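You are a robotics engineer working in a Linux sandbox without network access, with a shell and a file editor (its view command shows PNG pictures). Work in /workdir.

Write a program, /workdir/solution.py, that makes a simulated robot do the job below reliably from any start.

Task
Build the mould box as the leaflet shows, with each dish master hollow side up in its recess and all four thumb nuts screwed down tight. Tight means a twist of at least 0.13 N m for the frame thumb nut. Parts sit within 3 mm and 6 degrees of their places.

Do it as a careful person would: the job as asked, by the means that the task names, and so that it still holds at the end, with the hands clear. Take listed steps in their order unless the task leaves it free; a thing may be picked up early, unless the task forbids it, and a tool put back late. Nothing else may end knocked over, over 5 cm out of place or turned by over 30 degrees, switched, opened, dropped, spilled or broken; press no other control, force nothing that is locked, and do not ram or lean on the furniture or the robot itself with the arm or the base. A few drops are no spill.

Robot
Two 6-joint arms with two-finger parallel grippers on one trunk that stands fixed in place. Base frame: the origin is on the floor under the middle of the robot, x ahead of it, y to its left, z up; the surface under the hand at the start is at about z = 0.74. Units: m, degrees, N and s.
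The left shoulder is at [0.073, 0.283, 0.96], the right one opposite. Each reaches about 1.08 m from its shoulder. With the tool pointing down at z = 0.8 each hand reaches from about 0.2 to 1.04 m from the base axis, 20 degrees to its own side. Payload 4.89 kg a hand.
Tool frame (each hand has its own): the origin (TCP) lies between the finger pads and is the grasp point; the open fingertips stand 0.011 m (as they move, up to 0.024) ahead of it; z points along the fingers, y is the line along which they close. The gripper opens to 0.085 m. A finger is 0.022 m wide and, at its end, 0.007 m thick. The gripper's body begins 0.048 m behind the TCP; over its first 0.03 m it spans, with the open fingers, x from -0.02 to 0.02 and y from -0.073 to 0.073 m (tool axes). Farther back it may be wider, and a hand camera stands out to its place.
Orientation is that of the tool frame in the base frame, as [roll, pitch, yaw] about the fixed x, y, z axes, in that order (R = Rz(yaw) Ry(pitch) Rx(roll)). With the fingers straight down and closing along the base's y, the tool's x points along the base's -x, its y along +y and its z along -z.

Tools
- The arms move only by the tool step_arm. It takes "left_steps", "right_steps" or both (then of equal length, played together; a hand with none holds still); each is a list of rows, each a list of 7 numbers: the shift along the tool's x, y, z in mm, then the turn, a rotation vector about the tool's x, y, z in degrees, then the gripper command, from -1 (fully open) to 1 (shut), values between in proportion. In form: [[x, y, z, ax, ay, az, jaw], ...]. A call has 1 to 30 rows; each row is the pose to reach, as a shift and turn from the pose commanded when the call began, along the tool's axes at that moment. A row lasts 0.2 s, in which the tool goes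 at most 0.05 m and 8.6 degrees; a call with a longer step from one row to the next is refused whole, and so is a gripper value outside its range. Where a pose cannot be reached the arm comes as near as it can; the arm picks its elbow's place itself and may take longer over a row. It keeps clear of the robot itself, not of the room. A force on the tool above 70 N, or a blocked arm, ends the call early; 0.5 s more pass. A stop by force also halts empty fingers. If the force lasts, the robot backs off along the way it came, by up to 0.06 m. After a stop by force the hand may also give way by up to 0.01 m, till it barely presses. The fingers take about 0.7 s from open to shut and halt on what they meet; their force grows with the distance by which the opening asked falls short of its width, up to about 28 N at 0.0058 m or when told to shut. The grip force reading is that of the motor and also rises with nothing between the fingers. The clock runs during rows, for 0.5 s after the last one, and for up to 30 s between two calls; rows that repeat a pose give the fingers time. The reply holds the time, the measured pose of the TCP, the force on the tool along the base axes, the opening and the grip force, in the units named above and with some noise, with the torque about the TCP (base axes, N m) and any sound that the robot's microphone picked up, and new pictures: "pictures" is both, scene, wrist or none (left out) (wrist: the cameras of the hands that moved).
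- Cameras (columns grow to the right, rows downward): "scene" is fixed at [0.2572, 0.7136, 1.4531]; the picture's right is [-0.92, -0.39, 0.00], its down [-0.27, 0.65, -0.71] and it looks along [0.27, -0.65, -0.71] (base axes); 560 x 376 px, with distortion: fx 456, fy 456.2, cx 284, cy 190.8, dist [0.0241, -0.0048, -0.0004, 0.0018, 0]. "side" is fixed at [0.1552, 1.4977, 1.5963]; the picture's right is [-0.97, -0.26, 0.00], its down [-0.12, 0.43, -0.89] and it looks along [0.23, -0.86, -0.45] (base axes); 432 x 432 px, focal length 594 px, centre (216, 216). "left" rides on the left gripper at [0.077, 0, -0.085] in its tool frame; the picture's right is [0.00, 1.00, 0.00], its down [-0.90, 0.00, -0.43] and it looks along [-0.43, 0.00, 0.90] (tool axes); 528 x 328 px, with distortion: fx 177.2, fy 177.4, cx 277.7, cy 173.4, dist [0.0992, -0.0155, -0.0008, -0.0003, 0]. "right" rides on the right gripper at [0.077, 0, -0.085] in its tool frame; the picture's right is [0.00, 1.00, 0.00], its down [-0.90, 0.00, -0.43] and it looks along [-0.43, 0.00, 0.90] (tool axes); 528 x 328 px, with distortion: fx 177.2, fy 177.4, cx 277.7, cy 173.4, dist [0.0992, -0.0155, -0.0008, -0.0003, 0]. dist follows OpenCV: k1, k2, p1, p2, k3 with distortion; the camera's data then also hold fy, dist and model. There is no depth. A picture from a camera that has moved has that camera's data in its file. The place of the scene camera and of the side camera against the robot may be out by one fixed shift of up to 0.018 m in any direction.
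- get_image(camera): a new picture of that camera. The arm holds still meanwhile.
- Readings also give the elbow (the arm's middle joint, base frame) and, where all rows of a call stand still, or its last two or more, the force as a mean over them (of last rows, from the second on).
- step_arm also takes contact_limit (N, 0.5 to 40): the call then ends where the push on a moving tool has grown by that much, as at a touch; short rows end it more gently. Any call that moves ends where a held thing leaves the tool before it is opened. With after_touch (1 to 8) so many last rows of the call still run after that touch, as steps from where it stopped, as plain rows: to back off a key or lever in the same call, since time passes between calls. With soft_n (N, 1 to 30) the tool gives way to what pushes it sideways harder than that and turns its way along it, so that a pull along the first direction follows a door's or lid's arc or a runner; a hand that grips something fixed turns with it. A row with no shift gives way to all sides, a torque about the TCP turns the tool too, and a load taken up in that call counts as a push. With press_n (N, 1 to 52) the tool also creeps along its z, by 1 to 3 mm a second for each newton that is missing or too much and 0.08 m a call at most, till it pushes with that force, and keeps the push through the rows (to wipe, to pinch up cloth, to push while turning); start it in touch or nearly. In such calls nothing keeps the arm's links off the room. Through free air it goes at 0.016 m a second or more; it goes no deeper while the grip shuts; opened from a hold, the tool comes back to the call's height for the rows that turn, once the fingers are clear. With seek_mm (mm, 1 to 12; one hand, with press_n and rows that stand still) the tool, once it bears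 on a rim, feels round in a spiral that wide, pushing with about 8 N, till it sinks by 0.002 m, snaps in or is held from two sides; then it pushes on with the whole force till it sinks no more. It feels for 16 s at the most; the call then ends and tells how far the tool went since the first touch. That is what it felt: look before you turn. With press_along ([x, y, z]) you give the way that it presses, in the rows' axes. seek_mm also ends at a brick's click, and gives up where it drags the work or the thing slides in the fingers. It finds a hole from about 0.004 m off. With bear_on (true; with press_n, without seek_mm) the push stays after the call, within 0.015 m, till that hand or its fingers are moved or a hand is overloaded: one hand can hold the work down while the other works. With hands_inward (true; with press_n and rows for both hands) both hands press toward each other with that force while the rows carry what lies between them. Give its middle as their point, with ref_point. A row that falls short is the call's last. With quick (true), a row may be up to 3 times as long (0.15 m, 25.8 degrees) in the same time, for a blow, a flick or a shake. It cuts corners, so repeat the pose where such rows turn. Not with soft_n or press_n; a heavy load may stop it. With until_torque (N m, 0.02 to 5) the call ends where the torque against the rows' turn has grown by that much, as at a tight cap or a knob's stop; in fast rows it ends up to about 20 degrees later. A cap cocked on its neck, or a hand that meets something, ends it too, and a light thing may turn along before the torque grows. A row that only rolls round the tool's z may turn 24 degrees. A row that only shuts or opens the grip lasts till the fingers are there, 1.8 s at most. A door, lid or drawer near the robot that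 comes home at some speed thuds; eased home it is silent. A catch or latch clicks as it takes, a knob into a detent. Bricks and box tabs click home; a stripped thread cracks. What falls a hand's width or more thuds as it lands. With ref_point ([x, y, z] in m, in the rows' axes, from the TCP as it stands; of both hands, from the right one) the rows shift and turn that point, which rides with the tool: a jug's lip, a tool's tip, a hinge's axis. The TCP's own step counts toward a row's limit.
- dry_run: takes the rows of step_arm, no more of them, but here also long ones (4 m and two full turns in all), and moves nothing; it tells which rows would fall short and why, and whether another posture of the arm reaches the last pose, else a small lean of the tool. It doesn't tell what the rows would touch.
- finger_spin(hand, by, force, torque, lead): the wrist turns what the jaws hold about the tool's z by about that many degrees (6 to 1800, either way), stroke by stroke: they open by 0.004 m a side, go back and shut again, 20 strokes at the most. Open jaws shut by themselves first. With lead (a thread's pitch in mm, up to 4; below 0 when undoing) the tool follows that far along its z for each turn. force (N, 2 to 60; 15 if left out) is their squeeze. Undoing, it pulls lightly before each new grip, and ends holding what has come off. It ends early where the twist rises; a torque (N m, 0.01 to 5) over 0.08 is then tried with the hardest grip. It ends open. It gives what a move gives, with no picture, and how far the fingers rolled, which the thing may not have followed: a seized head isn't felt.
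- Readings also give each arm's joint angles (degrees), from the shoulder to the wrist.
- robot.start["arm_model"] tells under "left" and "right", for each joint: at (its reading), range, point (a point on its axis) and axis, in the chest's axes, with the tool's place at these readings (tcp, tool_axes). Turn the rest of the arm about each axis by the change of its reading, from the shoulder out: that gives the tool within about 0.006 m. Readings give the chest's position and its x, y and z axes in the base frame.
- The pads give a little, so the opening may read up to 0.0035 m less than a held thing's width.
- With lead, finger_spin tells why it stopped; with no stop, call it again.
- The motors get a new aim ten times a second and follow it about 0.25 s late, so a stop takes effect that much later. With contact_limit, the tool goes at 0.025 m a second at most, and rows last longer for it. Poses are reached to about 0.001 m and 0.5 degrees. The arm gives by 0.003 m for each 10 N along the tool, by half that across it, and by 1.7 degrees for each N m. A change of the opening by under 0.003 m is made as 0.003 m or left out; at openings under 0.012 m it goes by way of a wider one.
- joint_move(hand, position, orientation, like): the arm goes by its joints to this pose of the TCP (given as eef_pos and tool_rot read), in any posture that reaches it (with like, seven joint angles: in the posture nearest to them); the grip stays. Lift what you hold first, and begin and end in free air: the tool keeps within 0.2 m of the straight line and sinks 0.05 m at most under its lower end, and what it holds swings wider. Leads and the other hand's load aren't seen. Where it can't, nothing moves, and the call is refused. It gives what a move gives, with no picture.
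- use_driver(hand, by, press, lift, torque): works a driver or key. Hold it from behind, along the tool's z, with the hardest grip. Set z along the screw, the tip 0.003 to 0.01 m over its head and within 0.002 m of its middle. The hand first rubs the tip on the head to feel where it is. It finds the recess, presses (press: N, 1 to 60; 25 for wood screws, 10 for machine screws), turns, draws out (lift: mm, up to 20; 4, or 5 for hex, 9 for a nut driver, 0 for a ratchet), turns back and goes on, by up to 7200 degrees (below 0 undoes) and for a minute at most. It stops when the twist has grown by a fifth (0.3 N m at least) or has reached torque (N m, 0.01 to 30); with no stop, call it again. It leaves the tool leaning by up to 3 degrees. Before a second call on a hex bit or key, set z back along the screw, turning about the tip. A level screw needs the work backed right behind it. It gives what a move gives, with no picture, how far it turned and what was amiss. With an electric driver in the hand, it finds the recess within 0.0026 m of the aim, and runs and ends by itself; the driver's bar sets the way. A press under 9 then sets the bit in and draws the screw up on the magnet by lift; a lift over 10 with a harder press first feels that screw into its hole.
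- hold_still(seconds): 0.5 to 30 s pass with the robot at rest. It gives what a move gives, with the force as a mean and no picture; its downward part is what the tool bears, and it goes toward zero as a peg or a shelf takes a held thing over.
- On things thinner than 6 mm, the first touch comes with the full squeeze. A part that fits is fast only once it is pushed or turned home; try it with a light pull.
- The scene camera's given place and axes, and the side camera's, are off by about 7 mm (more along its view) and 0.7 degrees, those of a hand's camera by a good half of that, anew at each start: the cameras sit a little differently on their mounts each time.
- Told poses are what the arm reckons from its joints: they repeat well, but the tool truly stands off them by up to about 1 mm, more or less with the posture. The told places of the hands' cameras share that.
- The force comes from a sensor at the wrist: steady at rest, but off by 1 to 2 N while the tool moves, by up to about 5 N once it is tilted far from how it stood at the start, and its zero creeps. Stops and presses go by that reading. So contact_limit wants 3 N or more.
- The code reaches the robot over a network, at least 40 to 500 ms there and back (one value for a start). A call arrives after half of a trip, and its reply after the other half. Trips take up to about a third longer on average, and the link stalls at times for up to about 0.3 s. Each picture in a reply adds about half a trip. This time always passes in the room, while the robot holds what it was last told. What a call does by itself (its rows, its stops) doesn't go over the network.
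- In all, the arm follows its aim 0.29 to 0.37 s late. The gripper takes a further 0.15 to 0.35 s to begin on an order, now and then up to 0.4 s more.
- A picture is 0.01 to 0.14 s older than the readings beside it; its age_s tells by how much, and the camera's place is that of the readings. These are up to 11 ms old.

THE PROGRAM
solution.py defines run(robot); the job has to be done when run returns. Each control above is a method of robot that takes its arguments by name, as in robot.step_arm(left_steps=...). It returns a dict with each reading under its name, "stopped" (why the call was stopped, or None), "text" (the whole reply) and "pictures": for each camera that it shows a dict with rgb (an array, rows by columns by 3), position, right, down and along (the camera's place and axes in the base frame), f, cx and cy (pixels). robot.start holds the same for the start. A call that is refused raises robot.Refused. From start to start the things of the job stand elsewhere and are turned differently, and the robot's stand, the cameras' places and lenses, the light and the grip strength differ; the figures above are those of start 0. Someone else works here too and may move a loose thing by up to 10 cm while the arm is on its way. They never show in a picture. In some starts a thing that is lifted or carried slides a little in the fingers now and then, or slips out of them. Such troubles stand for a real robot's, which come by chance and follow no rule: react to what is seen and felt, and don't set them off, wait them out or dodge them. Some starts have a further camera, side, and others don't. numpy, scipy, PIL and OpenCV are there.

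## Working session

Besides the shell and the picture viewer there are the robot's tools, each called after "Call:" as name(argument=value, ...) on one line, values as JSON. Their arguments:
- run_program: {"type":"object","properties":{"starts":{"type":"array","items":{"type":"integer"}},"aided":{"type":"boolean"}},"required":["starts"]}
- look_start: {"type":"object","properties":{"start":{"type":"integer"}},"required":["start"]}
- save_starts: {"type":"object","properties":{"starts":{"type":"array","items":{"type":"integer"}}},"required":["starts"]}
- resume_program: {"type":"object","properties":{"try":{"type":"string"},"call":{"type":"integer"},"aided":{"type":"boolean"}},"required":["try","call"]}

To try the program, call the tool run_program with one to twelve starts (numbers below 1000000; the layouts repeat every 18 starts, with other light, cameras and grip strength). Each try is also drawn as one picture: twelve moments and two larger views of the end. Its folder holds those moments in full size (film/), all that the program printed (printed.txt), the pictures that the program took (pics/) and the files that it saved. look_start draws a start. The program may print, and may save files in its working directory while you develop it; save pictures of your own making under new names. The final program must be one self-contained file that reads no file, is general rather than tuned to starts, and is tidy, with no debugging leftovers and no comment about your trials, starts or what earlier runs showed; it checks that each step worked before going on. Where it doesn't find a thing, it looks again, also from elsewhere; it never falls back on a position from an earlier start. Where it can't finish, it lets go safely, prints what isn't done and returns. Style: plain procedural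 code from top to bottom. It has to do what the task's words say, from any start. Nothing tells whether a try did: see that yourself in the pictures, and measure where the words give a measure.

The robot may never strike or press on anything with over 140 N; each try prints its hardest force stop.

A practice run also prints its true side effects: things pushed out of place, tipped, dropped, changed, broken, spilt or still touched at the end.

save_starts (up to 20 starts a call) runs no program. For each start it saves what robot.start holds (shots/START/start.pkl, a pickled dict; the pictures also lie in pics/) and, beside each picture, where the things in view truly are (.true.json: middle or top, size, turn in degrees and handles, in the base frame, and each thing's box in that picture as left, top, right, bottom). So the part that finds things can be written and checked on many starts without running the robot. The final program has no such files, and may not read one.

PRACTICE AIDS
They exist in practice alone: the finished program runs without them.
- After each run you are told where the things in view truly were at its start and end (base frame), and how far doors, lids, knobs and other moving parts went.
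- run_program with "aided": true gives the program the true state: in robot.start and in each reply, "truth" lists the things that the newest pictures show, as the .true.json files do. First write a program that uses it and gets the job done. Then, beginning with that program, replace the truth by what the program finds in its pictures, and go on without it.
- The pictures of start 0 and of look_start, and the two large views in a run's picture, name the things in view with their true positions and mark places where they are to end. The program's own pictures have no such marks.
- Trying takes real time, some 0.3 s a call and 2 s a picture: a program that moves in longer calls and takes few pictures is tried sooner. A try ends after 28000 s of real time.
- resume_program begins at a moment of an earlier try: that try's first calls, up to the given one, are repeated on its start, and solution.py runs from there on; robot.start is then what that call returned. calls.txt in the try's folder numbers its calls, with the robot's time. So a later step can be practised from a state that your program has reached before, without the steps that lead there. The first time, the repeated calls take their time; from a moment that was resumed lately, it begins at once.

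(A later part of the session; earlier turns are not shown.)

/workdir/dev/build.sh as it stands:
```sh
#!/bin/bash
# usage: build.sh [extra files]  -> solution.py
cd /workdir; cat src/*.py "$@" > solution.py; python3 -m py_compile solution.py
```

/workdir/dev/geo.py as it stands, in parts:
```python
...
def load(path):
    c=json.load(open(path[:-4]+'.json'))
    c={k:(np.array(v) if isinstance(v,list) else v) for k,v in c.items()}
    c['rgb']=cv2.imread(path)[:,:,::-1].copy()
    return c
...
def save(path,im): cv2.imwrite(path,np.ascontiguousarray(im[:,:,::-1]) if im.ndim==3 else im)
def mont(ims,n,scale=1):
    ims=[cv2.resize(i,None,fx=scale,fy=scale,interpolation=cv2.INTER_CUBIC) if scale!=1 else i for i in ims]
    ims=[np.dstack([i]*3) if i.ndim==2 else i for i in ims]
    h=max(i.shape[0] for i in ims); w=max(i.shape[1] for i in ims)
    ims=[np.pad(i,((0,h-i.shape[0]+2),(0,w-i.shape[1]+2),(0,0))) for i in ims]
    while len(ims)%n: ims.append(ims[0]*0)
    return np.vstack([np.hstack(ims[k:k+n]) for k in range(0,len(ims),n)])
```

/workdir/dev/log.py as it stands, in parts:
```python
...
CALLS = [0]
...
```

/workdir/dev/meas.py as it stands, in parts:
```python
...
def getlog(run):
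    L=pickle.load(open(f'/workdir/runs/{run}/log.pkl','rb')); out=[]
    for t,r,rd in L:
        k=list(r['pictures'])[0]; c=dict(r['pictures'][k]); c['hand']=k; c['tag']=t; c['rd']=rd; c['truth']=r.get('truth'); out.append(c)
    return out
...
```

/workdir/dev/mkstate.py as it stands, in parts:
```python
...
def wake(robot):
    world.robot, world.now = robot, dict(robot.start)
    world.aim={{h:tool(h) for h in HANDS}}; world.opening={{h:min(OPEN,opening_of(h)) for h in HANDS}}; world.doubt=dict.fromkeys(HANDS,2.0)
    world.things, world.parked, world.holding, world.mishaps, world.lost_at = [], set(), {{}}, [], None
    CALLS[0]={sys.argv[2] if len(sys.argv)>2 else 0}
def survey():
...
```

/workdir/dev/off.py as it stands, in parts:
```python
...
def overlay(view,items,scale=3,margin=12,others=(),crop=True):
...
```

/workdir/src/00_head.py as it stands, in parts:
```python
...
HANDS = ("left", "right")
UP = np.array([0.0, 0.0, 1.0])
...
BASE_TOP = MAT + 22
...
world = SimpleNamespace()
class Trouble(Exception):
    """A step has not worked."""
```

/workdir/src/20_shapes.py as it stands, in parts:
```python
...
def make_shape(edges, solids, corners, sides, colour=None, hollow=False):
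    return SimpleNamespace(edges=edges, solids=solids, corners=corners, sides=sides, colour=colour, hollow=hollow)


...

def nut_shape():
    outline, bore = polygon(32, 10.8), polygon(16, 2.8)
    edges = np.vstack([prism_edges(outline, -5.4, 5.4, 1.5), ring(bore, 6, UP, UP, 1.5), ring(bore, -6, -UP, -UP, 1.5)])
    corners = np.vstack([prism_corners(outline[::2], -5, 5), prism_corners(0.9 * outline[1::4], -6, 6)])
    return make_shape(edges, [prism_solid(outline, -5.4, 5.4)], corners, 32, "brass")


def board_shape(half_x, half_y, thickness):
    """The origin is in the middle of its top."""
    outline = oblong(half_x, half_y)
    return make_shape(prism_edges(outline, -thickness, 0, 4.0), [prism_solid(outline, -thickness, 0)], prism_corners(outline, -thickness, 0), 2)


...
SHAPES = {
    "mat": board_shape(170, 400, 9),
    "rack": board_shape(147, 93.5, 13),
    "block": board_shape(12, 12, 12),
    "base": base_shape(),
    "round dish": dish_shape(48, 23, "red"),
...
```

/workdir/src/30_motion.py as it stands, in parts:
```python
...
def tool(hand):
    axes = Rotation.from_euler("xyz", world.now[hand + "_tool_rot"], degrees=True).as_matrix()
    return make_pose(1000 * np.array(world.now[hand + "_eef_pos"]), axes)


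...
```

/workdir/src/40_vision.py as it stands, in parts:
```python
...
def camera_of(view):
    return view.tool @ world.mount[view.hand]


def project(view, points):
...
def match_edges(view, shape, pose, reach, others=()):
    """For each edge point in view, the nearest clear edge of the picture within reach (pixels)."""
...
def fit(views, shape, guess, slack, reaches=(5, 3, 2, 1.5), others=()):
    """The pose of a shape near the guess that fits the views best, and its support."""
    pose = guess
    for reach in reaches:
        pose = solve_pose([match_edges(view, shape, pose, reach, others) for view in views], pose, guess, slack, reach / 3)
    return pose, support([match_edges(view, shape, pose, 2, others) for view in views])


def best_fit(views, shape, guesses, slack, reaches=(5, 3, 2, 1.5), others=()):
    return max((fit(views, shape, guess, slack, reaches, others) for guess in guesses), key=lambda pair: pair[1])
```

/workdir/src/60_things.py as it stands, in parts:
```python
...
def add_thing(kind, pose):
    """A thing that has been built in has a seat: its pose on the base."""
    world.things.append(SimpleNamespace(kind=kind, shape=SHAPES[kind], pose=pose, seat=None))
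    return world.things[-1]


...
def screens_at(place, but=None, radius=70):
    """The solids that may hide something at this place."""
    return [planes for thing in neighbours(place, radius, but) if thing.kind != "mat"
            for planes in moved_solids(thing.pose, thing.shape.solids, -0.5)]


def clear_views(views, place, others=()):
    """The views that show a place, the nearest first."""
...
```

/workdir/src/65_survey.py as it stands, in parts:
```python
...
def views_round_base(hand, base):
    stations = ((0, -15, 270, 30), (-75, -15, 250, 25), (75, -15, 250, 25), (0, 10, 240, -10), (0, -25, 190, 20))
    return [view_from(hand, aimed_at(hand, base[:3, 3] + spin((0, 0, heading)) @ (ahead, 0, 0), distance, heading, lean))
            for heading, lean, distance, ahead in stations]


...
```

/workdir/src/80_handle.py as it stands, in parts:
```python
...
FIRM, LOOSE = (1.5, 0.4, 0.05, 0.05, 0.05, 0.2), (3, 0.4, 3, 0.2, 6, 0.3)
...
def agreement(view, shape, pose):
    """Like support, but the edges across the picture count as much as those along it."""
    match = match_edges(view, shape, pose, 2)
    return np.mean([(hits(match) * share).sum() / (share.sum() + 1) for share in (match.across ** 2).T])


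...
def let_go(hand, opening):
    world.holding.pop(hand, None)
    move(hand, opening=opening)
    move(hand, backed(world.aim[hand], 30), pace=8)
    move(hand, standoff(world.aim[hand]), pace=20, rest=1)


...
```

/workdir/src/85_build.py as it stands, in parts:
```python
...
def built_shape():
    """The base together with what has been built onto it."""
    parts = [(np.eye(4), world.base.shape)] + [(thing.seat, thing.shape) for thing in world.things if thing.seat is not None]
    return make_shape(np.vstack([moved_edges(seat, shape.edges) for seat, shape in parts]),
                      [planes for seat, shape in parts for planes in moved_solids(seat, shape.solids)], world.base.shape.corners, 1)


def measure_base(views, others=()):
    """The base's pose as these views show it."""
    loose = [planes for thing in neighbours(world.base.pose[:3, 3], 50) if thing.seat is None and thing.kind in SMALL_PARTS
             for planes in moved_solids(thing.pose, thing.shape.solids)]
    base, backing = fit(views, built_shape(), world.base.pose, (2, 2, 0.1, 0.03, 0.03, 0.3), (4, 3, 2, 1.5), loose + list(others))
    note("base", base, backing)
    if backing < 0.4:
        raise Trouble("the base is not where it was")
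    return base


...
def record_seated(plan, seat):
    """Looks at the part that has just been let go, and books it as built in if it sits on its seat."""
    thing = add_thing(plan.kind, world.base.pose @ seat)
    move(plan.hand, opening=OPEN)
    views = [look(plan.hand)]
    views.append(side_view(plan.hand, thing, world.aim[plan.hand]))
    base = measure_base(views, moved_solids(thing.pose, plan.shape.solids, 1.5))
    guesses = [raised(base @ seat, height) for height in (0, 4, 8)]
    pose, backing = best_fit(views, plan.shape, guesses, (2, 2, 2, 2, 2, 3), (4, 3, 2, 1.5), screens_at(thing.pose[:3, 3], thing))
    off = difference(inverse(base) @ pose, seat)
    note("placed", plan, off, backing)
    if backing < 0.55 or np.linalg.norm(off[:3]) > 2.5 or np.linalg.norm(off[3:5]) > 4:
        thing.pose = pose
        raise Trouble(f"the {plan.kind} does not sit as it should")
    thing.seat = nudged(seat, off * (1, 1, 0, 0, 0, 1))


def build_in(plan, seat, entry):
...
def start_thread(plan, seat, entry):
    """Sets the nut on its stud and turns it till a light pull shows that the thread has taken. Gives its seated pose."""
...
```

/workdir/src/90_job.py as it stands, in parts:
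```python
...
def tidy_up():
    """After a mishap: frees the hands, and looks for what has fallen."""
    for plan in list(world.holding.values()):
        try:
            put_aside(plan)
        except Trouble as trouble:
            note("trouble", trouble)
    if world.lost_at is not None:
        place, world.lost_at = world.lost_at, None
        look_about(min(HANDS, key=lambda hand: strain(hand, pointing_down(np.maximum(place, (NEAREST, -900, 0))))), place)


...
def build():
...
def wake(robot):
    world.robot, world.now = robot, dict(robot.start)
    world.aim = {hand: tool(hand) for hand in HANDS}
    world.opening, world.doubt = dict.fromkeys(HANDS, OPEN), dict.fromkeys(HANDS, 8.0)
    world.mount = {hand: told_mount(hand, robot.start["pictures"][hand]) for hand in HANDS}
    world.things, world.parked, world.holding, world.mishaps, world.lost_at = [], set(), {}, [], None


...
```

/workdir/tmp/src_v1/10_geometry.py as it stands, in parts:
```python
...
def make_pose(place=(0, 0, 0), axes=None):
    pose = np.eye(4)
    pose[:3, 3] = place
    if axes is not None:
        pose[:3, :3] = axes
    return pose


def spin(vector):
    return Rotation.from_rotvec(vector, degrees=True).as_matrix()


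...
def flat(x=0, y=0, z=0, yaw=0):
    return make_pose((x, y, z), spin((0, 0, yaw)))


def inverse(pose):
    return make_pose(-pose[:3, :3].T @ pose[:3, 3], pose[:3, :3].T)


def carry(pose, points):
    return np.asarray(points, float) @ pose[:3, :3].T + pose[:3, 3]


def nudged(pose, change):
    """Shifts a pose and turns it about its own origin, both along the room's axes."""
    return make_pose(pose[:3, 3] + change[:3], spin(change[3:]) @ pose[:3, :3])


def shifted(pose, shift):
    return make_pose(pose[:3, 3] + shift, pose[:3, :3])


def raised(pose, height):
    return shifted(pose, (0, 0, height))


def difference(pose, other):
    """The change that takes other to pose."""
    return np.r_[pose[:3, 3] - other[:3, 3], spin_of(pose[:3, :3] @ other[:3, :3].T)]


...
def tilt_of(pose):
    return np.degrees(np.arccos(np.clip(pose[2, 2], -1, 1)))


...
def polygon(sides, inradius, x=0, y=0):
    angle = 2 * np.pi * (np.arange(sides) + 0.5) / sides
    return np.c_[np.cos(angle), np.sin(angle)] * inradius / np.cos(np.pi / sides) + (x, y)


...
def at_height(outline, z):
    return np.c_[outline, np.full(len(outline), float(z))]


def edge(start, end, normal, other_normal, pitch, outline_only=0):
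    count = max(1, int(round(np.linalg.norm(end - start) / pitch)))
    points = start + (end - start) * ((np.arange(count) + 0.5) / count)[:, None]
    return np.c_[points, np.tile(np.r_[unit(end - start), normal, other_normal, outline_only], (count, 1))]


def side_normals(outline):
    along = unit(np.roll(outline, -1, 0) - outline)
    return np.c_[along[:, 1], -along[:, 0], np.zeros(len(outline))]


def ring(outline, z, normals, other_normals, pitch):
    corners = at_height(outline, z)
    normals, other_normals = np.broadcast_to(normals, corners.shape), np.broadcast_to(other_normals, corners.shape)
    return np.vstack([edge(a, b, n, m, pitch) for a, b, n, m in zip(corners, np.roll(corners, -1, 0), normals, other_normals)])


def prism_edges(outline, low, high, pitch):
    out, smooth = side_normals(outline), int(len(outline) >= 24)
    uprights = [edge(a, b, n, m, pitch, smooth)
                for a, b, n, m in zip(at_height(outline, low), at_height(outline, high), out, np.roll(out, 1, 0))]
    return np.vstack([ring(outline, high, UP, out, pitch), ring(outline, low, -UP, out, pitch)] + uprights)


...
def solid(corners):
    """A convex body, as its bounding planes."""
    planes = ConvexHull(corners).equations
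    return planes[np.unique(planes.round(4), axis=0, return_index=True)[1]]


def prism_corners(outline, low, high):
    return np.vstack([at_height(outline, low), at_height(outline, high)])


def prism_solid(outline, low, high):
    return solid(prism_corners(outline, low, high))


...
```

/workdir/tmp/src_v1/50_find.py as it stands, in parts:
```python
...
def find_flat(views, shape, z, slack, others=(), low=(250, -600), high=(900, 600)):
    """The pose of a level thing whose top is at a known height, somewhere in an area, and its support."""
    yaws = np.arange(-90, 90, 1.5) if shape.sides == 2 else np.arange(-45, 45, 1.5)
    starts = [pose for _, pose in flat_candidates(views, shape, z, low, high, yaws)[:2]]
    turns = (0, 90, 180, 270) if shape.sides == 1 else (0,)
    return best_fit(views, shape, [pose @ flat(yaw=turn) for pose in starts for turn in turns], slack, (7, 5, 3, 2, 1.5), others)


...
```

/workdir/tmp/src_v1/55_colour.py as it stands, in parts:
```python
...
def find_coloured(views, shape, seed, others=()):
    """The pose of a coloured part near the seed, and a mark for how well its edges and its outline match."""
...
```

```bash
cd /workdir; cut -c1-150 runs/014_start4/notes.txt
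```

```text
  676 #0 STEP nut
  686 #7   refit nut view 1 [568.5 159.5 755. ] tilt 0 moved [ 0.4 -1.5 -0.2] 0.74
  696 #12   refit nut view 2 [568.1 159.8 755. ] tilt 0 moved [-0.4  0.4 -0. ] 0.74
  707 #17   refit nut view 3 [568.3 159.5 755. ] tilt 0 moved [ 0.1 -0.3  0. ] 0.74
  717 #23   gripped 4 [-1.1  0.  -0. ] seeming [-1.5  0.9 -5.9] 0.53
  718 #24 plan nut left cost 14 open 38 width 21.2 heading -87 lean 0 -> heading -2 [529.8 -66.3 834.6]
  722 #26   hold 5 [-0.8  0.1 -0. ] best [ 0.  -0.2 -1. ] gain 0.01 0.74
  722 #26     base [0.6 0.7 0.4 0.  0.  0.4] 0.67
  725 #28   hold 6 [-0.7  0.  -0. ] best [ 0.3 -0.5 -0.1] gain 0.01 0.74
  725 #28     base [0.1 0.3 0.3 0.  0.  0. ] 0.67
  729 #30   touch 5.98 [ 0.2 -0.3  0.6] w 21.2
  732 #31   turned 5.58 [-1.6 -3.9  2.3] w 21.2
  734 #33   pull 3.70 5.58 [-0.6 -4.5 -3.8] w 21.2
  896 #63    stop: the twist at the wrist rose to the torque asked for
  896 #63   spun 1900.00 [-0.5  0.  -0.4] [-0.1  0.  -0.4] w 33.5
  906 #70     base [ 0.4  0.1  0.5  0.  -0.  -0.1] 0.68
  906 #70   placed [ 0.2 -0.7  1.6  1.2 -0.8  0. ] 0.67 [-0.3 -0.3  0. ] w 85.3
  906 #70 STEP nut
  917 #76   refit nut view 10 [602.4 257.2 755. ] tilt 0 moved [ 0.5  0.7 -0.2] 0.77
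  924 #82   gripped 11 [-1.6  0.  -0. ] seeming [-0.2 -0.1  3.4] 0.62
  926 #83 plan nut left cost 9 open 38 width 22.0 heading 1 lean 0 -> heading -2 [704.5  98.8 834.5]
  929 #85   hold 12 [-0.6 -0.1 -0. ] SLID [-0.2  0.7 -9.3] gain 0.13 0.73
  929 #85     base [-0.7 -0.   0.4 -0.  -0.  -0.1] 0.71
  932 #87   hold 13 [-0.4 -0.1  0. ] best [-0.2  0.6  0.8] gain 0.01 0.76
  932 #87     base [-0.6 -0.   0.5 -0.  -0.  -0.2] 0.68
  935 #89   touch 6.32 [-0.2 -0.3  0.4] w 22.0
  938 #90   turned 6.22 [0.  0.2 3. ] w 22.0
  940 #92   pull -0.40 7.92 [-0.6 -0.1 -0.1] w 22.0
  944 #94   hold 14 [-0.5 -0.1  0. ] best [-0.3  0.6  0.8] gain 0.01 0.77
  944 #94     base [-0.3 -0.1  0.4 -0.  -0.  -0. ] 0.69
  948 #96   touch 5.27 [-0.9 -2.5 -1.9] w 22.0
  951 #97   turned 5.07 [-2.5 -5.5  0.4] w 21.6
  953 #99   pull 5.70 5.07 [-0.6 -6.1 -6.3] w 21.6
 1113 #129    stop: the twist at the wrist rose to the torque asked for
 1113 #129   spun 1878.00 [-0.8 -0.2 -0.2] [-0.1 -0.2 -0.6] w 32.4
 1123 #136     base [-0.7  0.6  0.6 -0.   0.  -0.1] 0.70
 1123 #136   placed [-0.2  0.7  1.3  0.3  0.9  0.1] 0.68 [ 0.3  0.1 -0.2] w 84.8
 1123 #136 STEP nut
 1131 #142   refit nut view 18 [663.7 314.9 755.1] tilt 0 moved [ 0.6  0.1 -0.1] 0.81
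 1138 #148   gripped 19 [-1.5 -0.  -0. ] seeming [-0.1 -0.2  3.4] 0.64
 1140 #149 plan nut left cost 9 open 38 width 22.0 heading 1 lean 1 -> heading -2 [534.6 103.7 834.4]
 1144 #151   hold 20 [-0.   0.1 -0. ] best [ 0.2  0.2 -9.2] gain 0.09 0.75
 1144 #151     base [ 0.3 -0.1  0.3 -0.   0.  -0.4] 0.68
 1146 #153   hold 21 [-0.4 -0.   0. ] SLID [ 0.5 -0.  -9.1] gain 0.13 0.78
 1146 #153     base [ 0.1 -0.3  0.4 -0.   0.  -0.3] 0.64
 1150 #155   touch 6.19 [-0.5 -0.1  0.1] w 22.0
 1153 #156   turned 5.59 [-2.1 -2.   3.1] w 22.0
 1155 #158   pull 3.20 5.59 [-0.1 -3.2 -4.3] w 22.0
 1315 #188    stop: the twist at the wrist rose to the torque asked for
 1315 #188   spun 1877.00 [-1.4  0.3  0.7] [-0.2  0.1 -0.3] w 32.4
 1326 #195     base [-0.   0.3  0.4  0.  -0.  -0. ] 0.71
 1326 #195   placed [ 0.1  0.1  1.8  0.3  0.8 -0.1] 0.63 [ 0.1 -0.1  0.2] w 85.3
 1326 #195 STEP nut
 1334 #201   refit nut view 25 [619.6 427.1 746.1] tilt 0 moved [ 0.7 -0.4 -3.9] 0.71
 1343 #206   refit nut view 26 [619.  427.2 746.1] tilt 0 moved [-0.6  0.1  0.1] 0.75
 1351 #212   gripped 27 [-1.6  0.  -0. ] seeming [-0.4  0.2  3.3] 0.58
 1353 #213 plan nut left cost 40 open 38 width 21.2 heading -94 lean 0 -> heading -17 [699.7 -71.1 834.7]
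 1358 #215   hold 28 [ 0.3 -0.1  0. ] best [-2.5  3.5 -8.8] gain 0.08 0.72
 1358 #215     base [-0.2  1.   0.2  0.  -0.  -0.2] 0.66
 1360 #217   hold 29 [ 0.8 -0.   0. ] best [ 0.8  0.3 -5.6] gain 0.11 0.72
 1360 #217     base [-0.   1.4  0.3 -0.  -0.  -0.2] 0.69
 1364 #219   touch 6.14 [ 0.6 -0.1 -0.1] w 21.2
 1367 #220   turned 5.64 [ 3.7 -3.8  0.4] w 21.2
 1369 #222   pull 4.70 5.64 [ 6.7 -5.7 -5.1] w 21.2
 1529 #252    stop: the twist at the wrist rose to the torque asked for
 1529 #252   spun 1878.00 [ 0.2 -0.6 -0. ] [ 0.1  0.  -0.8] w 32.4
 1539 #259     base [-0.7  1.4  0.6 -0.   0.  -0.1] 0.69
 1539 #259   placed [ 0.4  0.3  1.   0.5  1.  -0. ] 0.68 [ 0.2  0.1 -0.5] w 85.3
```

View /workdir/runs/014_start4/film.png

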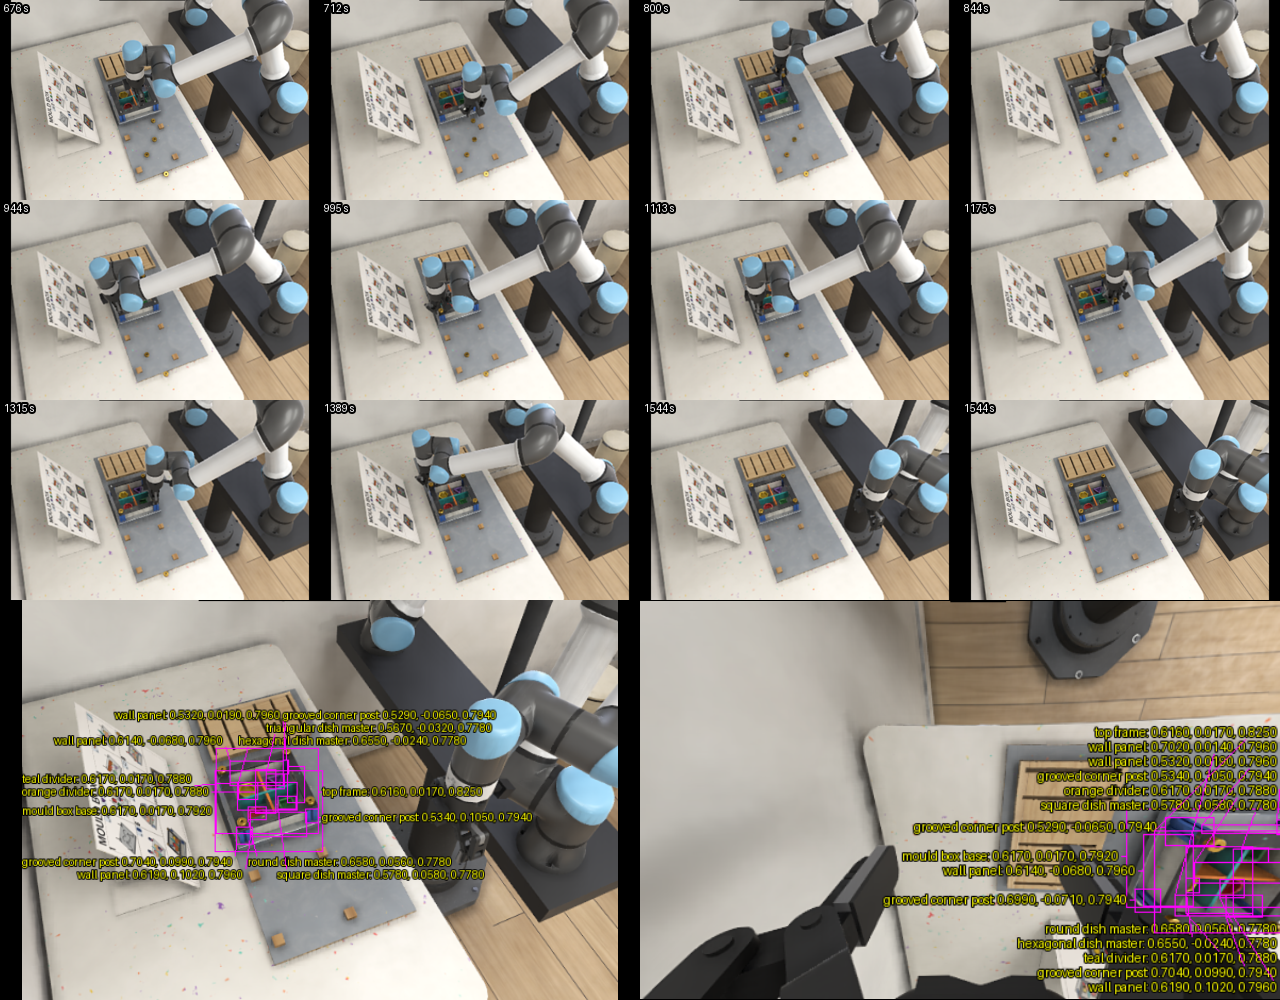

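```bash
cd /workdir
cat > tmp/b.py <<'E'
exec(open('dev/off.py').read())
V,world.mount,TH=pickle.load(open('runs/014_start4/log.pkl','rb')); world.doubt={h:2.0 for h in HANDS}
ims=[]
for i in (11,12,19,21):
    v=wake([V[i]])[0]; G=V[11 if i<15 else 19].gripped
    u=(project(v,(v.tool@G)[:3,3])*7).astype(int)
    for it in ([],[(SHAPES[v.kind],v.tool@G)]):
        im=overlay(v,it,7,crop=False); ims.append(im[u[1]-170:u[1]+170,u[0]-170:u[0]+170])
save('tmp/a.png',mont(ims,4))
E
python3 tmp/b.py
```

```text
(no output)
```

View /workdir/tmp/a.png

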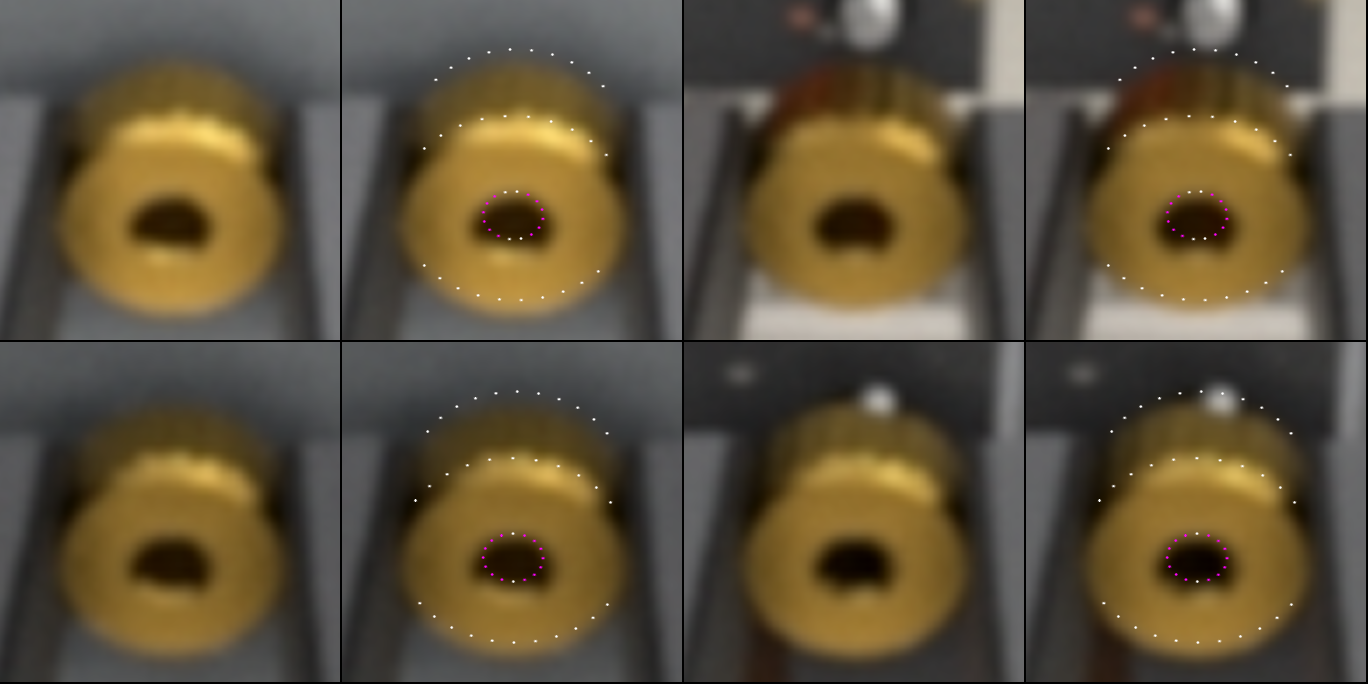

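```bash
cd /workdir && cat > tmp/b.py <<'E'
exec(open('dev/off.py').read())
V,world.mount,TH=pickle.load(open('runs/014_start4/log.pkl','rb')); world.doubt={h:2.0 for h in HANDS}
wake(V)
P=flat(663.7,314.9,755)
vs=[v for v in clear_views(V[:19],P[:3,3])][:6]
sh=SHAPES['nut']
Q,b=fit(vs,sh,P,(3,3,3,.1,.1,.1)); print(Q[:3,3],b)
ims=[]
for v in vs+[V[8],V[16]]:
    if v is V[8]: Q=[p for k,p,s in TH if k=='nut' and s is not None][0]
    if v is V[16]: Q=[p for k,p,s in TH if k=='nut' and s is not None][1]
    d=camera_of(v)[:3,3]-Q[:3,3]; print(np.linalg.norm(d),np.degrees(np.arccos(d[2]/np.linalg.norm(d))))
    u=(project(v,Q[:3,3])*9).astype(int)
    im=overlay(v,[(sh,Q)],9,crop=False); ims.append(im[max(0,u[1]-170):u[1]+170,max(0,u[0]-170):u[0]+170])
save('tmp/a.png',mont(ims,4))
E
python3 tmp/b.py
```

```text
[663.4 314.7 756.1] 0.7756192026672433
172.3015627034987 27.808225348575597
208.95100428688886 42.93550451395378
214.37324243606614 44.59597953058376
217.91366775950078 21.572206360198518
253.68216086023392 36.88854289690811
290.74273310915396 46.674484876851004
147.4946204091089 32.569643702760686
147.3118026640566 32.723300462444094
```

View /workdir/tmp/a.png

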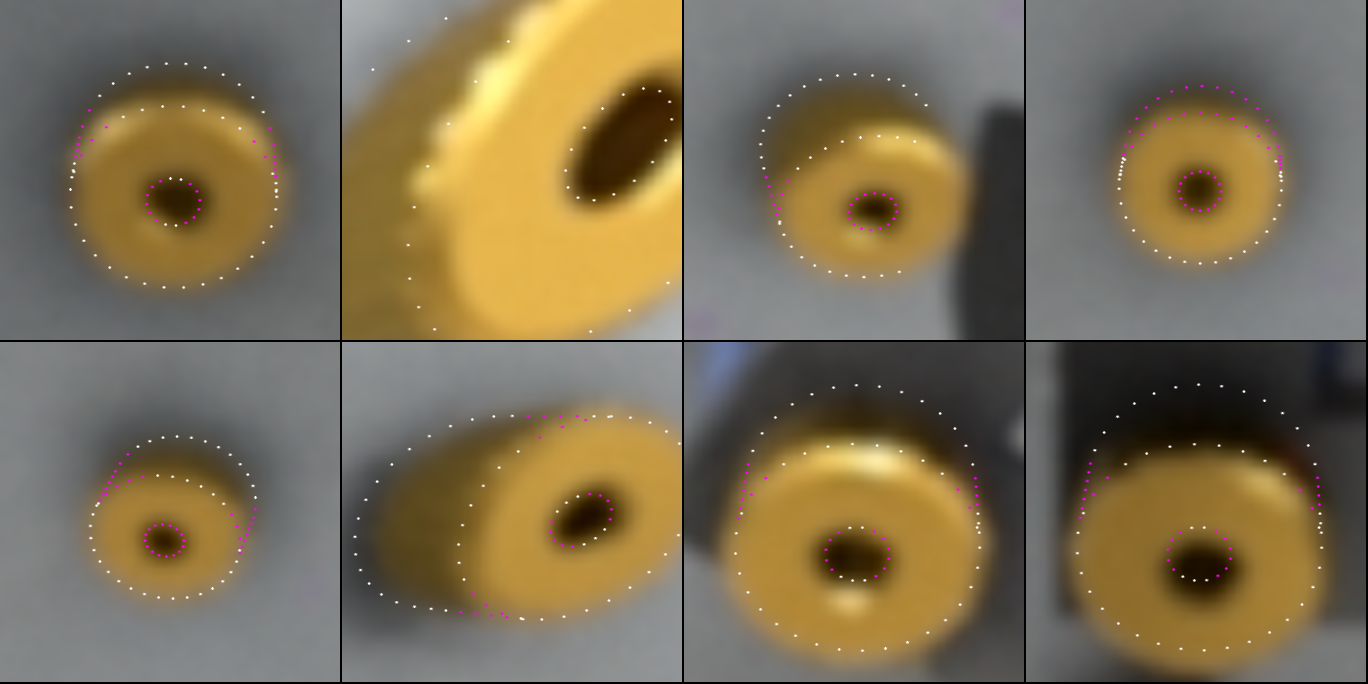

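```bash
cd /workdir && cat > tmp/b.py <<'E'
exec(open('dev/off.py').read())
from scipy.optimize import minimize
data=[]
for run in ('014_start4','012_start3','012_start0','012_start17'):
    V,M,TH=pickle.load(open(f'runs/{run}/log.pkl','rb')); world.mount=M; world.doubt={h:2.0 for h in HANDS}
    if run[:3]=='014': nuts=[flat(663.7,314.9,755),flat(602.4,257.2,755),flat(568.3,159.5,755)]; V=V[:19]
    else: nuts=[p for k,p,s in TH if k=='nut' and tilt_of(p)<2]
    world.things=[]
    for k,p,s in TH:
        if k=='frame' and s is None: add_thing(k,p)
    for n,P in enumerate(nuts):
        W=V if run[:3]!='014' else V[:(19,11,4)[n]]
        oth=screens_at(P[:3,3])
        vs=[v for v in clear_views(W,P[:3,3],oth) if np.linalg.norm(camera_of(v)[:3,3]-P[:3,3])<260][:5]
        if len(vs)>=3: data.append((M,wake(vs),raised(P,(746 if P[2,3]<750 else 755)-P[2,3]),oth))
print(len(data),[len(d[1]) for d in data])
def nut(rt,zt,rb,zb,b,zo):
    T,B,bore=polygon(32,rt),polygon(32,rb),polygon(16,b); out=side_normals(T)
    top,bot=ring(T,zt,UP,out,1.5),ring(B,zb,-UP,out,1.5); top[:,12]=1; bot[:,12]=1
    up=[edge(a,c,n,m,1.5,1) for a,c,n,m in zip(at_height(polygon(32,max(rt,rb)),-3),at_height(polygon(32,max(rt,rb)),4),out,np.roll(out,1,0))]
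    return make_shape(np.vstack([top,bot,ring(bore,zo,UP,UP,1.5)]+up),[solid(np.vstack([at_height(T,zt),at_height(B,zb)]))],None,32)
par=np.array([10.8,5.4,10.8,-5.4,2.8,6.]); poses=[d[2] for d in data]
def res(par,pose,d,ms=None):
    sh=nut(*par); out=[]
    for m in ms:
        px=project(m.view,carry(pose,sh.edges[m.index,:3])); out.append(((m.pixels-px)*m.across).sum(1)*np.sqrt(m.strength/(1+m.offset**2)))
    return np.concatenate(out)
for it in range(7):
    sh=nut(*par); MS=[]; sup=[]
    for k,(M,vs,P,oth) in enumerate(data):
        world.mount=M; poses[k],b=fit(vs,sh,poses[k],(3,3,.01,.01,.01,.01),(3,2),oth); sup.append(b); MS.append([match_edges(v,sh,poses[k],2.5,oth) for v in vs])
    def allres(z):
        o=[]
        for k,d in enumerate(data):
            world.mount=d[0]; o.append(res(z[:6],shifted(poses[k],(z[6+2*k],z[7+2*k],0)),d,MS[k]))
        return np.concatenate(o+[0.5*(z[:6]-par)])
    z=np.r_[par,np.zeros(2*len(data))]; r=allres(z); J=np.stack([(allres(z+.01*e)-r)/.01 for e in np.eye(len(z))],1)
    print(par.round(2).tolist(),np.mean(sup).round(2)); par=par-np.linalg.lstsq(J,r,rcond=None)[0][:6]
E
python3 tmp/b.py
```

```text
9 [5, 5, 4, 4, 3, 3, 5, 5, 5]
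[10.8, 5.4, 10.8, -5.4, 2.8, 6.0] 0.69
[10.74, 5.68, 10.69, -4.8, 3.12, 6.2] 0.73
[10.63, 5.98, 10.48, -4.67, 3.24, 6.29] 0.75
[10.57, 6.19, 10.3, -4.55, 3.27, 6.38] 0.75
[10.53, 6.32, 10.16, -4.48, 3.28, 6.44] 0.75
[10.52, 6.39, 10.05, -4.45, 3.28, 6.48] 0.75
[10.51, 6.44, 9.97, -4.45, 3.28, 6.52] 0.75
```

```bash
cd /workdir && python3 - <<'E'
s=open('src/20_shapes.py').read()
a=s.index('def nut_shape'); b=s.index('def board_shape')
s=s[:a]+'''def nut_shape():
    """Its edges are rounded, so only its outline and its bore show sharply."""
    outline, bore = polygon(32, 10.6), polygon(16, 3.25)
    rounded = prism_edges(outline, -4.7, 6, 1.5)
    rounded[:, 12] = 1
    corners = np.vstack([prism_corners(1.02 * outline[::2], -5, 5), prism_corners(0.9 * outline[1::4], -6, 6)])
    return make_shape(np.vstack([rounded, ring(bore, 6.2, UP, UP, 1.5)]), [prism_solid(outline, -4.7, 6)], corners, 32, "brass")


'''+s[b:]
open('src/20_shapes.py','w').write(s)
E
cat > tmp/b.py <<'E'
exec(open('dev/off.py').read())
V,world.mount,TH=pickle.load(open('runs/014_start4/log.pkl','rb')); world.doubt={h:2.0 for h in HANDS}; wake(V); world.things=[]
sh=SHAPES['nut']
def ins(v): return SimpleNamespace(**{**vars(v),'tool':np.eye(4)})
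for a,b,g,hs in ((0,3,4,(5,6)),(9,10,11,(12,13,14)),(17,18,19,(20,21)),(24,26,27,(28,29))):
    old=V[g].tool@V[g].gripped
    P,m=find_coloured([V[a],V[b]],sh,old[:3,3])
    guess=shifted(V[g].gripped,(inverse(V[g].tool)@P-V[g].gripped)[:3,3]*(1,0,1))
    H=fit([ins(V[g])],sh,guess,FIRM,(3,2,1.5))[0]; L=fit([ins(V[g])],sh,H,LOOSE,(2,1.5))[0]
    print('pick',(P-old)[:3,3],round(m,2),'in hand',difference(H,guess)[:3],'seeming',difference(L,H)[[0,2,4]],round(agreement(ins(V[g]),sh,H),2))
    for h in hs:
        v=ins(V[h]); slides = [make_pose((x, 0, z), spin((0, turn, 0))) @ L for x in (0, -4, 4) for z in (0, 5, 10) for turn in (0, -7, 7)]
        fits=[fit([v],sh,q,LOOSE,(4,3,2,1.5))[0] for q in slides]; marks=[agreement(v,sh,q) for q in fits]
        print('   ',difference(fit([v],sh,H,FIRM,(2,1.5))[0],H)[:3],difference(fits[np.argmax(marks)],L)[[0,2,4]],round(max(marks)-agreement(v,sh,L),2),round(max(marks),2))
E
python3 tmp/b.py
```

```text
pick [-0.2 -0.   0. ] 0.75 in hand [-1.3  0.1 -0. ] seeming [-0.6  0.5 -2.2] 0.8
    [-0.2 -0.  -0. ] [ 1.6 -1.9  2.9] 0.05 0.88
    [-0.2 -0.1 -0. ] [ 1.8 -2.1  2.9] 0.07 0.89
pick [ 0.  -0.1 -0. ] 0.77 in hand [-1.1  0.  -0. ] seeming [-0.2  0.2 -1.1] 0.85
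    [-0.  0. -0.] [ 0.1 -0.1  0.5] -0.0 0.81
    [ 0.1 -0.   0. ] [ 0.3 -0.   1.8] 0.03 0.88
    [ 0.1 -0.   0. ] [0.1 0.1 1.7] 0.02 0.88
pick [-0.  -0.4 -0. ] 0.81 in hand [-1. -0. -0.] seeming [-0.1  0.1 -1.3] 0.86
    [ 0.1  0.  -0. ] [ 0.7 -0.8 -0.3] 0.02 0.88
    [-0.  0. -0.] [ 1.4 -1.6  0.3] 0.02 0.86
pick [-0.3 -0.1 -0. ] 0.76 in hand [-0.9 -0.  -0. ] seeming [-0.7  0.7 -2. ] 0.81
    [ 0.1 -0.   0. ] [-0.2  0.4  1.3] 0.01 0.87
    [0.4 0.  0. ] [ 1.4 -1.   4.4] 0.05 0.83
```

```bash
cd /workdir && python3 - <<'E'
def sub(f,a,b):
    s=open(f).read(); assert a in s,(f,a); open(f,'w').write(s.replace(a,b,1))
sub('src/85_build.py','''        raise Trouble("the base is not where it was")
    return base
''','''        world.base_lost = True
        raise Trouble("the base is not where it was")
    return base


def book_base(pose):
    world.base.pose, world.base_lost = pose, False
    for thing in world.things:
        if thing.seat is not None:
            thing.pose = pose @ thing.seat


def find_base_again():
    middle, shape = world.base.pose[:2, 3], built_shape()
    views = views_round_base("left", world.base.pose)[:3]
    found = find_flat(views, SHAPES["base"], BASE_TOP, (10, 10, 3, 1, 1, 3), (), middle - 130, middle + 130)[0]
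    guesses = [world.base.pose] + [found @ flat(yaw=yaw) for yaw in (0, 90, 180, 270)]
    pose, backing = best_fit(views, shape, guesses, (5, 5, 3, 1, 1, 3))
    if backing > 0.4:
        book_base(pose)
''')
sub('src/85_build.py','''    thing.seat = nudged(seat, off * (1, 1, 0, 0, 0, 1))
''','''    thing.seat = nudged(seat, off * (1, 1, 0, 0, 0, 1))
    book_base(nudged(world.base.pose, difference(base, world.base.pose) * (0.5, 0.5, 0, 0, 0, 0.5)))
''')
sub('src/90_job.py','''    if world.lost_at is not None:''','''    if world.base_lost:
        find_base_again()
    if world.lost_at is not None:''')
sub('src/90_job.py','''    world.things, world.parked, world.holding, world.mishaps, world.lost_at = [], set(), {}, [], None''','''    world.things, world.parked, world.holding = [], set(), {}
    world.mishaps, world.lost_at, world.base_lost = [], None, False''')
sub('dev/mkstate.py','    CALLS[0]=','    world.base_lost=False; CALLS[0]=')
E
cat > dev/nospin.py <<'E'
def screw_on(plan, seat, entry):
    nut = start_thread(plan, seat, entry)
    let_go(plan.hand, 38); add_thing("nut", world.base.pose @ seat).seat = seat
E
dev/build.sh dev/log.py dev/nospin.py
```

```text
(no output)
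```

Call:
run_program(starts=[0,6,17,8], aided=true)

```text
start 0: the program ran to its end; ended at 1081 s after 739 calls; force stops 0; side effects: none; picture: runs/015_start0/film.png
truly, at the start (base frame, m): mould box base middle [0.674, 0.005, 0.792], turned -91.0 degrees; round dish master middle [0.468, 0.208, 0.761], turned 150.0 degrees; hexagonal dish master middle [0.512, -0.094, 0.761], turned -160.0 degrees; square dish master middle [0.547, 0.379, 0.761], turned -175.0 degrees; triangular dish master middle [0.434, 0.3, 0.756], turned -171.0 degrees; orange divider middle [0.488, -0.278, 0.773], turned -91.0 degrees; teal divider middle [0.54, -0.279, 0.773], turned -91.0 degrees; grooved corner post middle [0.497, -0.158, 0.776], turned 152.0 degrees; grooved corner post middle [0.664, -0.134, 0.776], turned 40.0 degrees; grooved corner post middle [0.431, -0.239, 0.767], turned -67.0 degrees; grooved corner post middle [0.452, -0.293, 0.776], turned 89.0 degrees; wall panel middle [0.592, -0.279, 0.775], turned -91.0 degrees; wall panel middle [0.644, -0.28, 0.775], turned -91.0 degrees; wall panel middle [0.696, -0.281, 0.775], turned -91.0 degrees; wall panel middle [0.748, -0.281, 0.775], turned -91.0 degrees; top frame middle [0.686, 0.275, 0.765], turned -91.0 degrees
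truly, at the end (base frame, m): mould box base middle [0.674, 0.005, 0.792], turned -91.0 degrees; round dish master middle [0.715, 0.044, 0.778], turned 150.0 degrees; hexagonal dish master middle [0.714, -0.036, 0.778], turned 149.0 degrees; square dish master middle [0.635, 0.046, 0.778], turned 179.0 degrees; triangular dish master middle [0.638, -0.044, 0.778], turned 149.0 degrees; orange divider middle [0.674, 0.005, 0.788], turned -91.0 degrees; teal divider middle [0.674, 0.005, 0.788], turned 179.0 degrees; grooved corner post middle [0.758, -0.081, 0.794], turned 179.0 degrees; grooved corner post middle [0.761, 0.089, 0.794], turned -2.0 degrees; grooved corner post middle [0.591, 0.091, 0.794], turned -91.0 degrees; grooved corner post middle [0.588, -0.078, 0.794], turned 89.0 degrees; wall panel middle [0.673, -0.08, 0.796], turned 179.0 degrees; wall panel middle [0.59, 0.007, 0.796], turned -91.0 degrees; wall panel middle [0.675, 0.091, 0.796], turned 179.0 degrees; wall panel middle [0.759, 0.004, 0.796], turned -91.0 degrees; top frame middle [0.675, 0.005, 0.825], turned -91.0 degrees
The mould box is built.

start 6: the program ran to its end; ended at 201 s after 654 calls; force stops 0; side effects: none; picture: runs/015_start6/film.png
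truly, at the start (base frame, m): mould box base middle [0.491, 0.053, 0.792], turned -176.0 degrees; round dish master middle [0.237, 0.446, 0.757], turned -152.0 degrees; hexagonal dish master middle [0.31, 0.177, 0.761], turned -75.0 degrees; square dish master middle [0.316, 0.245, 0.761], turned 61.0 degrees; triangular dish master middle [0.238, 0.212, 0.757], turned -4.0 degrees; orange divider middle [0.298, -0.228, 0.773], turned -90.0 degrees; teal divider middle [0.35, -0.228, 0.773], turned -90.0 degrees; grooved corner post middle [0.329, 0.118, 0.776], turned -113.0 degrees; grooved corner post middle [0.481, -0.118, 0.776], turned -85.0 degrees; grooved corner post middle [0.229, -0.256, 0.753], turned -176.0 degrees; grooved corner post middle [0.233, 0.037, 0.767], turned 10.0 degrees; wall panel middle [0.402, -0.228, 0.775], turned -90.0 degrees; wall panel middle [0.454, -0.227, 0.775], turned -90.0 degrees; wall panel middle [0.506, -0.227, 0.775], turned -90.0 degrees; wall panel middle [0.558, -0.226, 0.775], turned -90.0 degrees; top frame middle [0.483, 0.328, 0.765], turned -90.0 degrees
truly, at the end (base frame, m): mould box base middle [0.491, 0.053, 0.792], turned -176.0 degrees; round dish master middle [0.237, 0.446, 0.757], turned -152.0 degrees; hexagonal dish master middle [0.31, 0.177, 0.761], turned -75.0 degrees; square dish master middle [0.316, 0.245, 0.761], turned 61.0 degrees; triangular dish master middle [0.238, 0.212, 0.757], turned -4.0 degrees; orange divider middle [0.298, -0.228, 0.773], turned -90.0 degrees; teal divider middle [0.35, -0.228, 0.773], turned -90.0 degrees; grooved corner post middle [0.329, 0.118, 0.776], turned -113.0 degrees; grooved corner post middle [0.481, -0.118, 0.776], turned -85.0 degrees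; grooved corner post middle [0.229, -0.256, 0.753], turned -176.0 degrees; grooved corner post middle [0.233, 0.037, 0.767], turned 10.0 degrees; wall panel middle [0.402, -0.228, 0.775], turned -90.0 degrees; wall panel middle [0.454, -0.227, 0.775], turned -90.0 degrees; wall panel middle [0.506, -0.227, 0.775], turned -90.0 degrees; wall panel middle [0.558, -0.226, 0.775], turned -90.0 degrees; top frame middle [0.483, 0.328, 0.765], turned -90.0 degrees
Stopped: the round dish cannot be gripped where it lies.

start 17: the program ran to its end; ended at 1502 s after 822 calls; force stops 0; side effects: none; picture: runs/015_start17/film.png
truly, at the start (base frame, m): mould box base middle [0.519, 0.104, 0.789], turned 176.0 degrees; round dish master middle [0.32, 0.356, 0.761], turned 78.0 degrees; hexagonal dish master middle [0.256, -0.072, 0.761], turned -36.0 degrees; square dish master middle [0.229, 0.462, 0.757], turned 169.0 degrees; triangular dish master middle [0.314, 0.227, 0.761], turned 163.0 degrees; orange divider middle [0.292, -0.216, 0.773], turned -89.0 degrees; teal divider middle [0.344, -0.216, 0.773], turned -89.0 degrees; grooved corner post middle [0.253, 0.255, 0.776], turned 142.0 degrees; grooved corner post middle [0.368, 0.157, 0.776], turned 104.0 degrees; grooved corner post middle [0.352, -0.103, 0.776], turned 17.0 degrees; grooved corner post middle [0.404, -0.099, 0.776], turned -91.0 degrees; wall panel middle [0.396, -0.215, 0.775], turned -89.0 degrees; wall panel middle [0.448, -0.215, 0.775], turned -89.0 degrees; wall panel middle [0.5, -0.214, 0.775], turned -89.0 degrees; wall panel middle [0.552, -0.214, 0.775], turned -89.0 degrees; top frame middle [0.477, 0.34, 0.765], turned -89.0 degrees
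truly, at the end (base frame, m): mould box base middle [0.519, 0.104, 0.789], turned 176.0 degrees; round dish master middle [0.555, 0.061, 0.773], turned 71.0 degrees; hexagonal dish master middle [0.476, 0.068, 0.777], turned -4.0 degrees; square dish master middle [0.562, 0.141, 0.773], turned 176.0 degrees; triangular dish master middle [0.482, 0.149, 0.776], turned 176.0 degrees; orange divider middle [0.519, 0.104, 0.785], turned -4.0 degrees; teal divider middle [0.519, 0.104, 0.785], turned 86.0 degrees; grooved corner post middle [0.428, 0.026, 0.795], turned 175.0 degrees; grooved corner post middle [0.61, 0.182, 0.787], turned 85.0 degrees; grooved corner post middle [0.598, 0.013, 0.788], turned -3.0 degrees; grooved corner post middle [0.442, 0.195, 0.794], turned -94.0 degrees; wall panel middle [0.51, -0.023, 0.765], turned 18.0 degrees; wall panel middle [0.526, 0.188, 0.793], turned 176.0 degrees; wall panel middle [0.604, 0.097, 0.789], turned 86.0 degrees; wall panel middle [0.435, 0.111, 0.796], turned 86.0 degrees; top frame middle [0.477, 0.34, 0.765], turned -89.0 degrees
Stopped: no wall is found.

start 8: the program ran to its end; ended at 3168 s after 1757 calls; force stops 0; side effects: none; picture: runs/015_start8/film.png
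truly, at the start (base frame, m): mould box base middle [0.682, -0.03, 0.792], turned -94.0 degrees; round dish master middle [0.479, 0.371, 0.758], turned 8.0 degrees; hexagonal dish master middle [0.477, -0.024, 0.761], turned 84.0 degrees; square dish master middle [0.47, 0.308, 0.757], turned -89.0 degrees; triangular dish master middle [0.537, 0.099, 0.761], turned 51.0 degrees; orange divider middle [0.479, -0.301, 0.773], turned -94.0 degrees; teal divider middle [0.531, -0.305, 0.773], turned -94.0 degrees; grooved corner post middle [0.504, -0.189, 0.776], turned 148.0 degrees; grooved corner post middle [0.431, 0.159, 0.753], turned 88.0 degrees; grooved corner post middle [0.554, -0.181, 0.776], turned -157.0 degrees; grooved corner post middle [0.701, -0.19, 0.776], turned 49.0 degrees; wall panel middle [0.582, -0.309, 0.775], turned -94.0 degrees; wall panel middle [0.634, -0.312, 0.775], turned -94.0 degrees; wall panel middle [0.686, -0.316, 0.775], turned -94.0 degrees; wall panel middle [0.738, -0.32, 0.775], turned -94.0 degrees; top frame middle [0.71, 0.238, 0.765], turned -94.0 degrees
truly, at the end (base frame, m): mould box base middle [0.682, -0.03, 0.792], turned -94.0 degrees; round dish master middle [0.725, 0.006, 0.778], turned -20.0 degrees; hexagonal dish master middle [0.719, -0.073, 0.778], turned 86.0 degrees; square dish master middle [0.645, 0.012, 0.778], turned -94.0 degrees; triangular dish master middle [0.63, -0.077, 0.778], turned 26.0 degrees; orange divider middle [0.682, -0.03, 0.788], turned -94.0 degrees; teal divider middle [0.682, -0.03, 0.788], turned 176.0 degrees; grooved corner post middle [0.604, 0.061, 0.794], turned 175.0 degrees; grooved corner post middle [0.498, -0.035, 0.776], turned 90.0 degrees; grooved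 corner post middle [0.591, -0.108, 0.794], turned 176.0 degrees; grooved corner post middle [0.76, -0.121, 0.794], turned 86.0 degrees; wall panel middle [0.583, -0.309, 0.775], turned -94.0 degrees; wall panel middle [0.634, -0.313, 0.775], turned -94.0 degrees; wall panel middle [0.686, -0.316, 0.775], turned -94.0 degrees; wall panel middle [0.738, -0.32, 0.775], turned -94.0 degrees; top frame middle [0.71, 0.238, 0.765], turned -94.0 degrees
The mould box is built.
```

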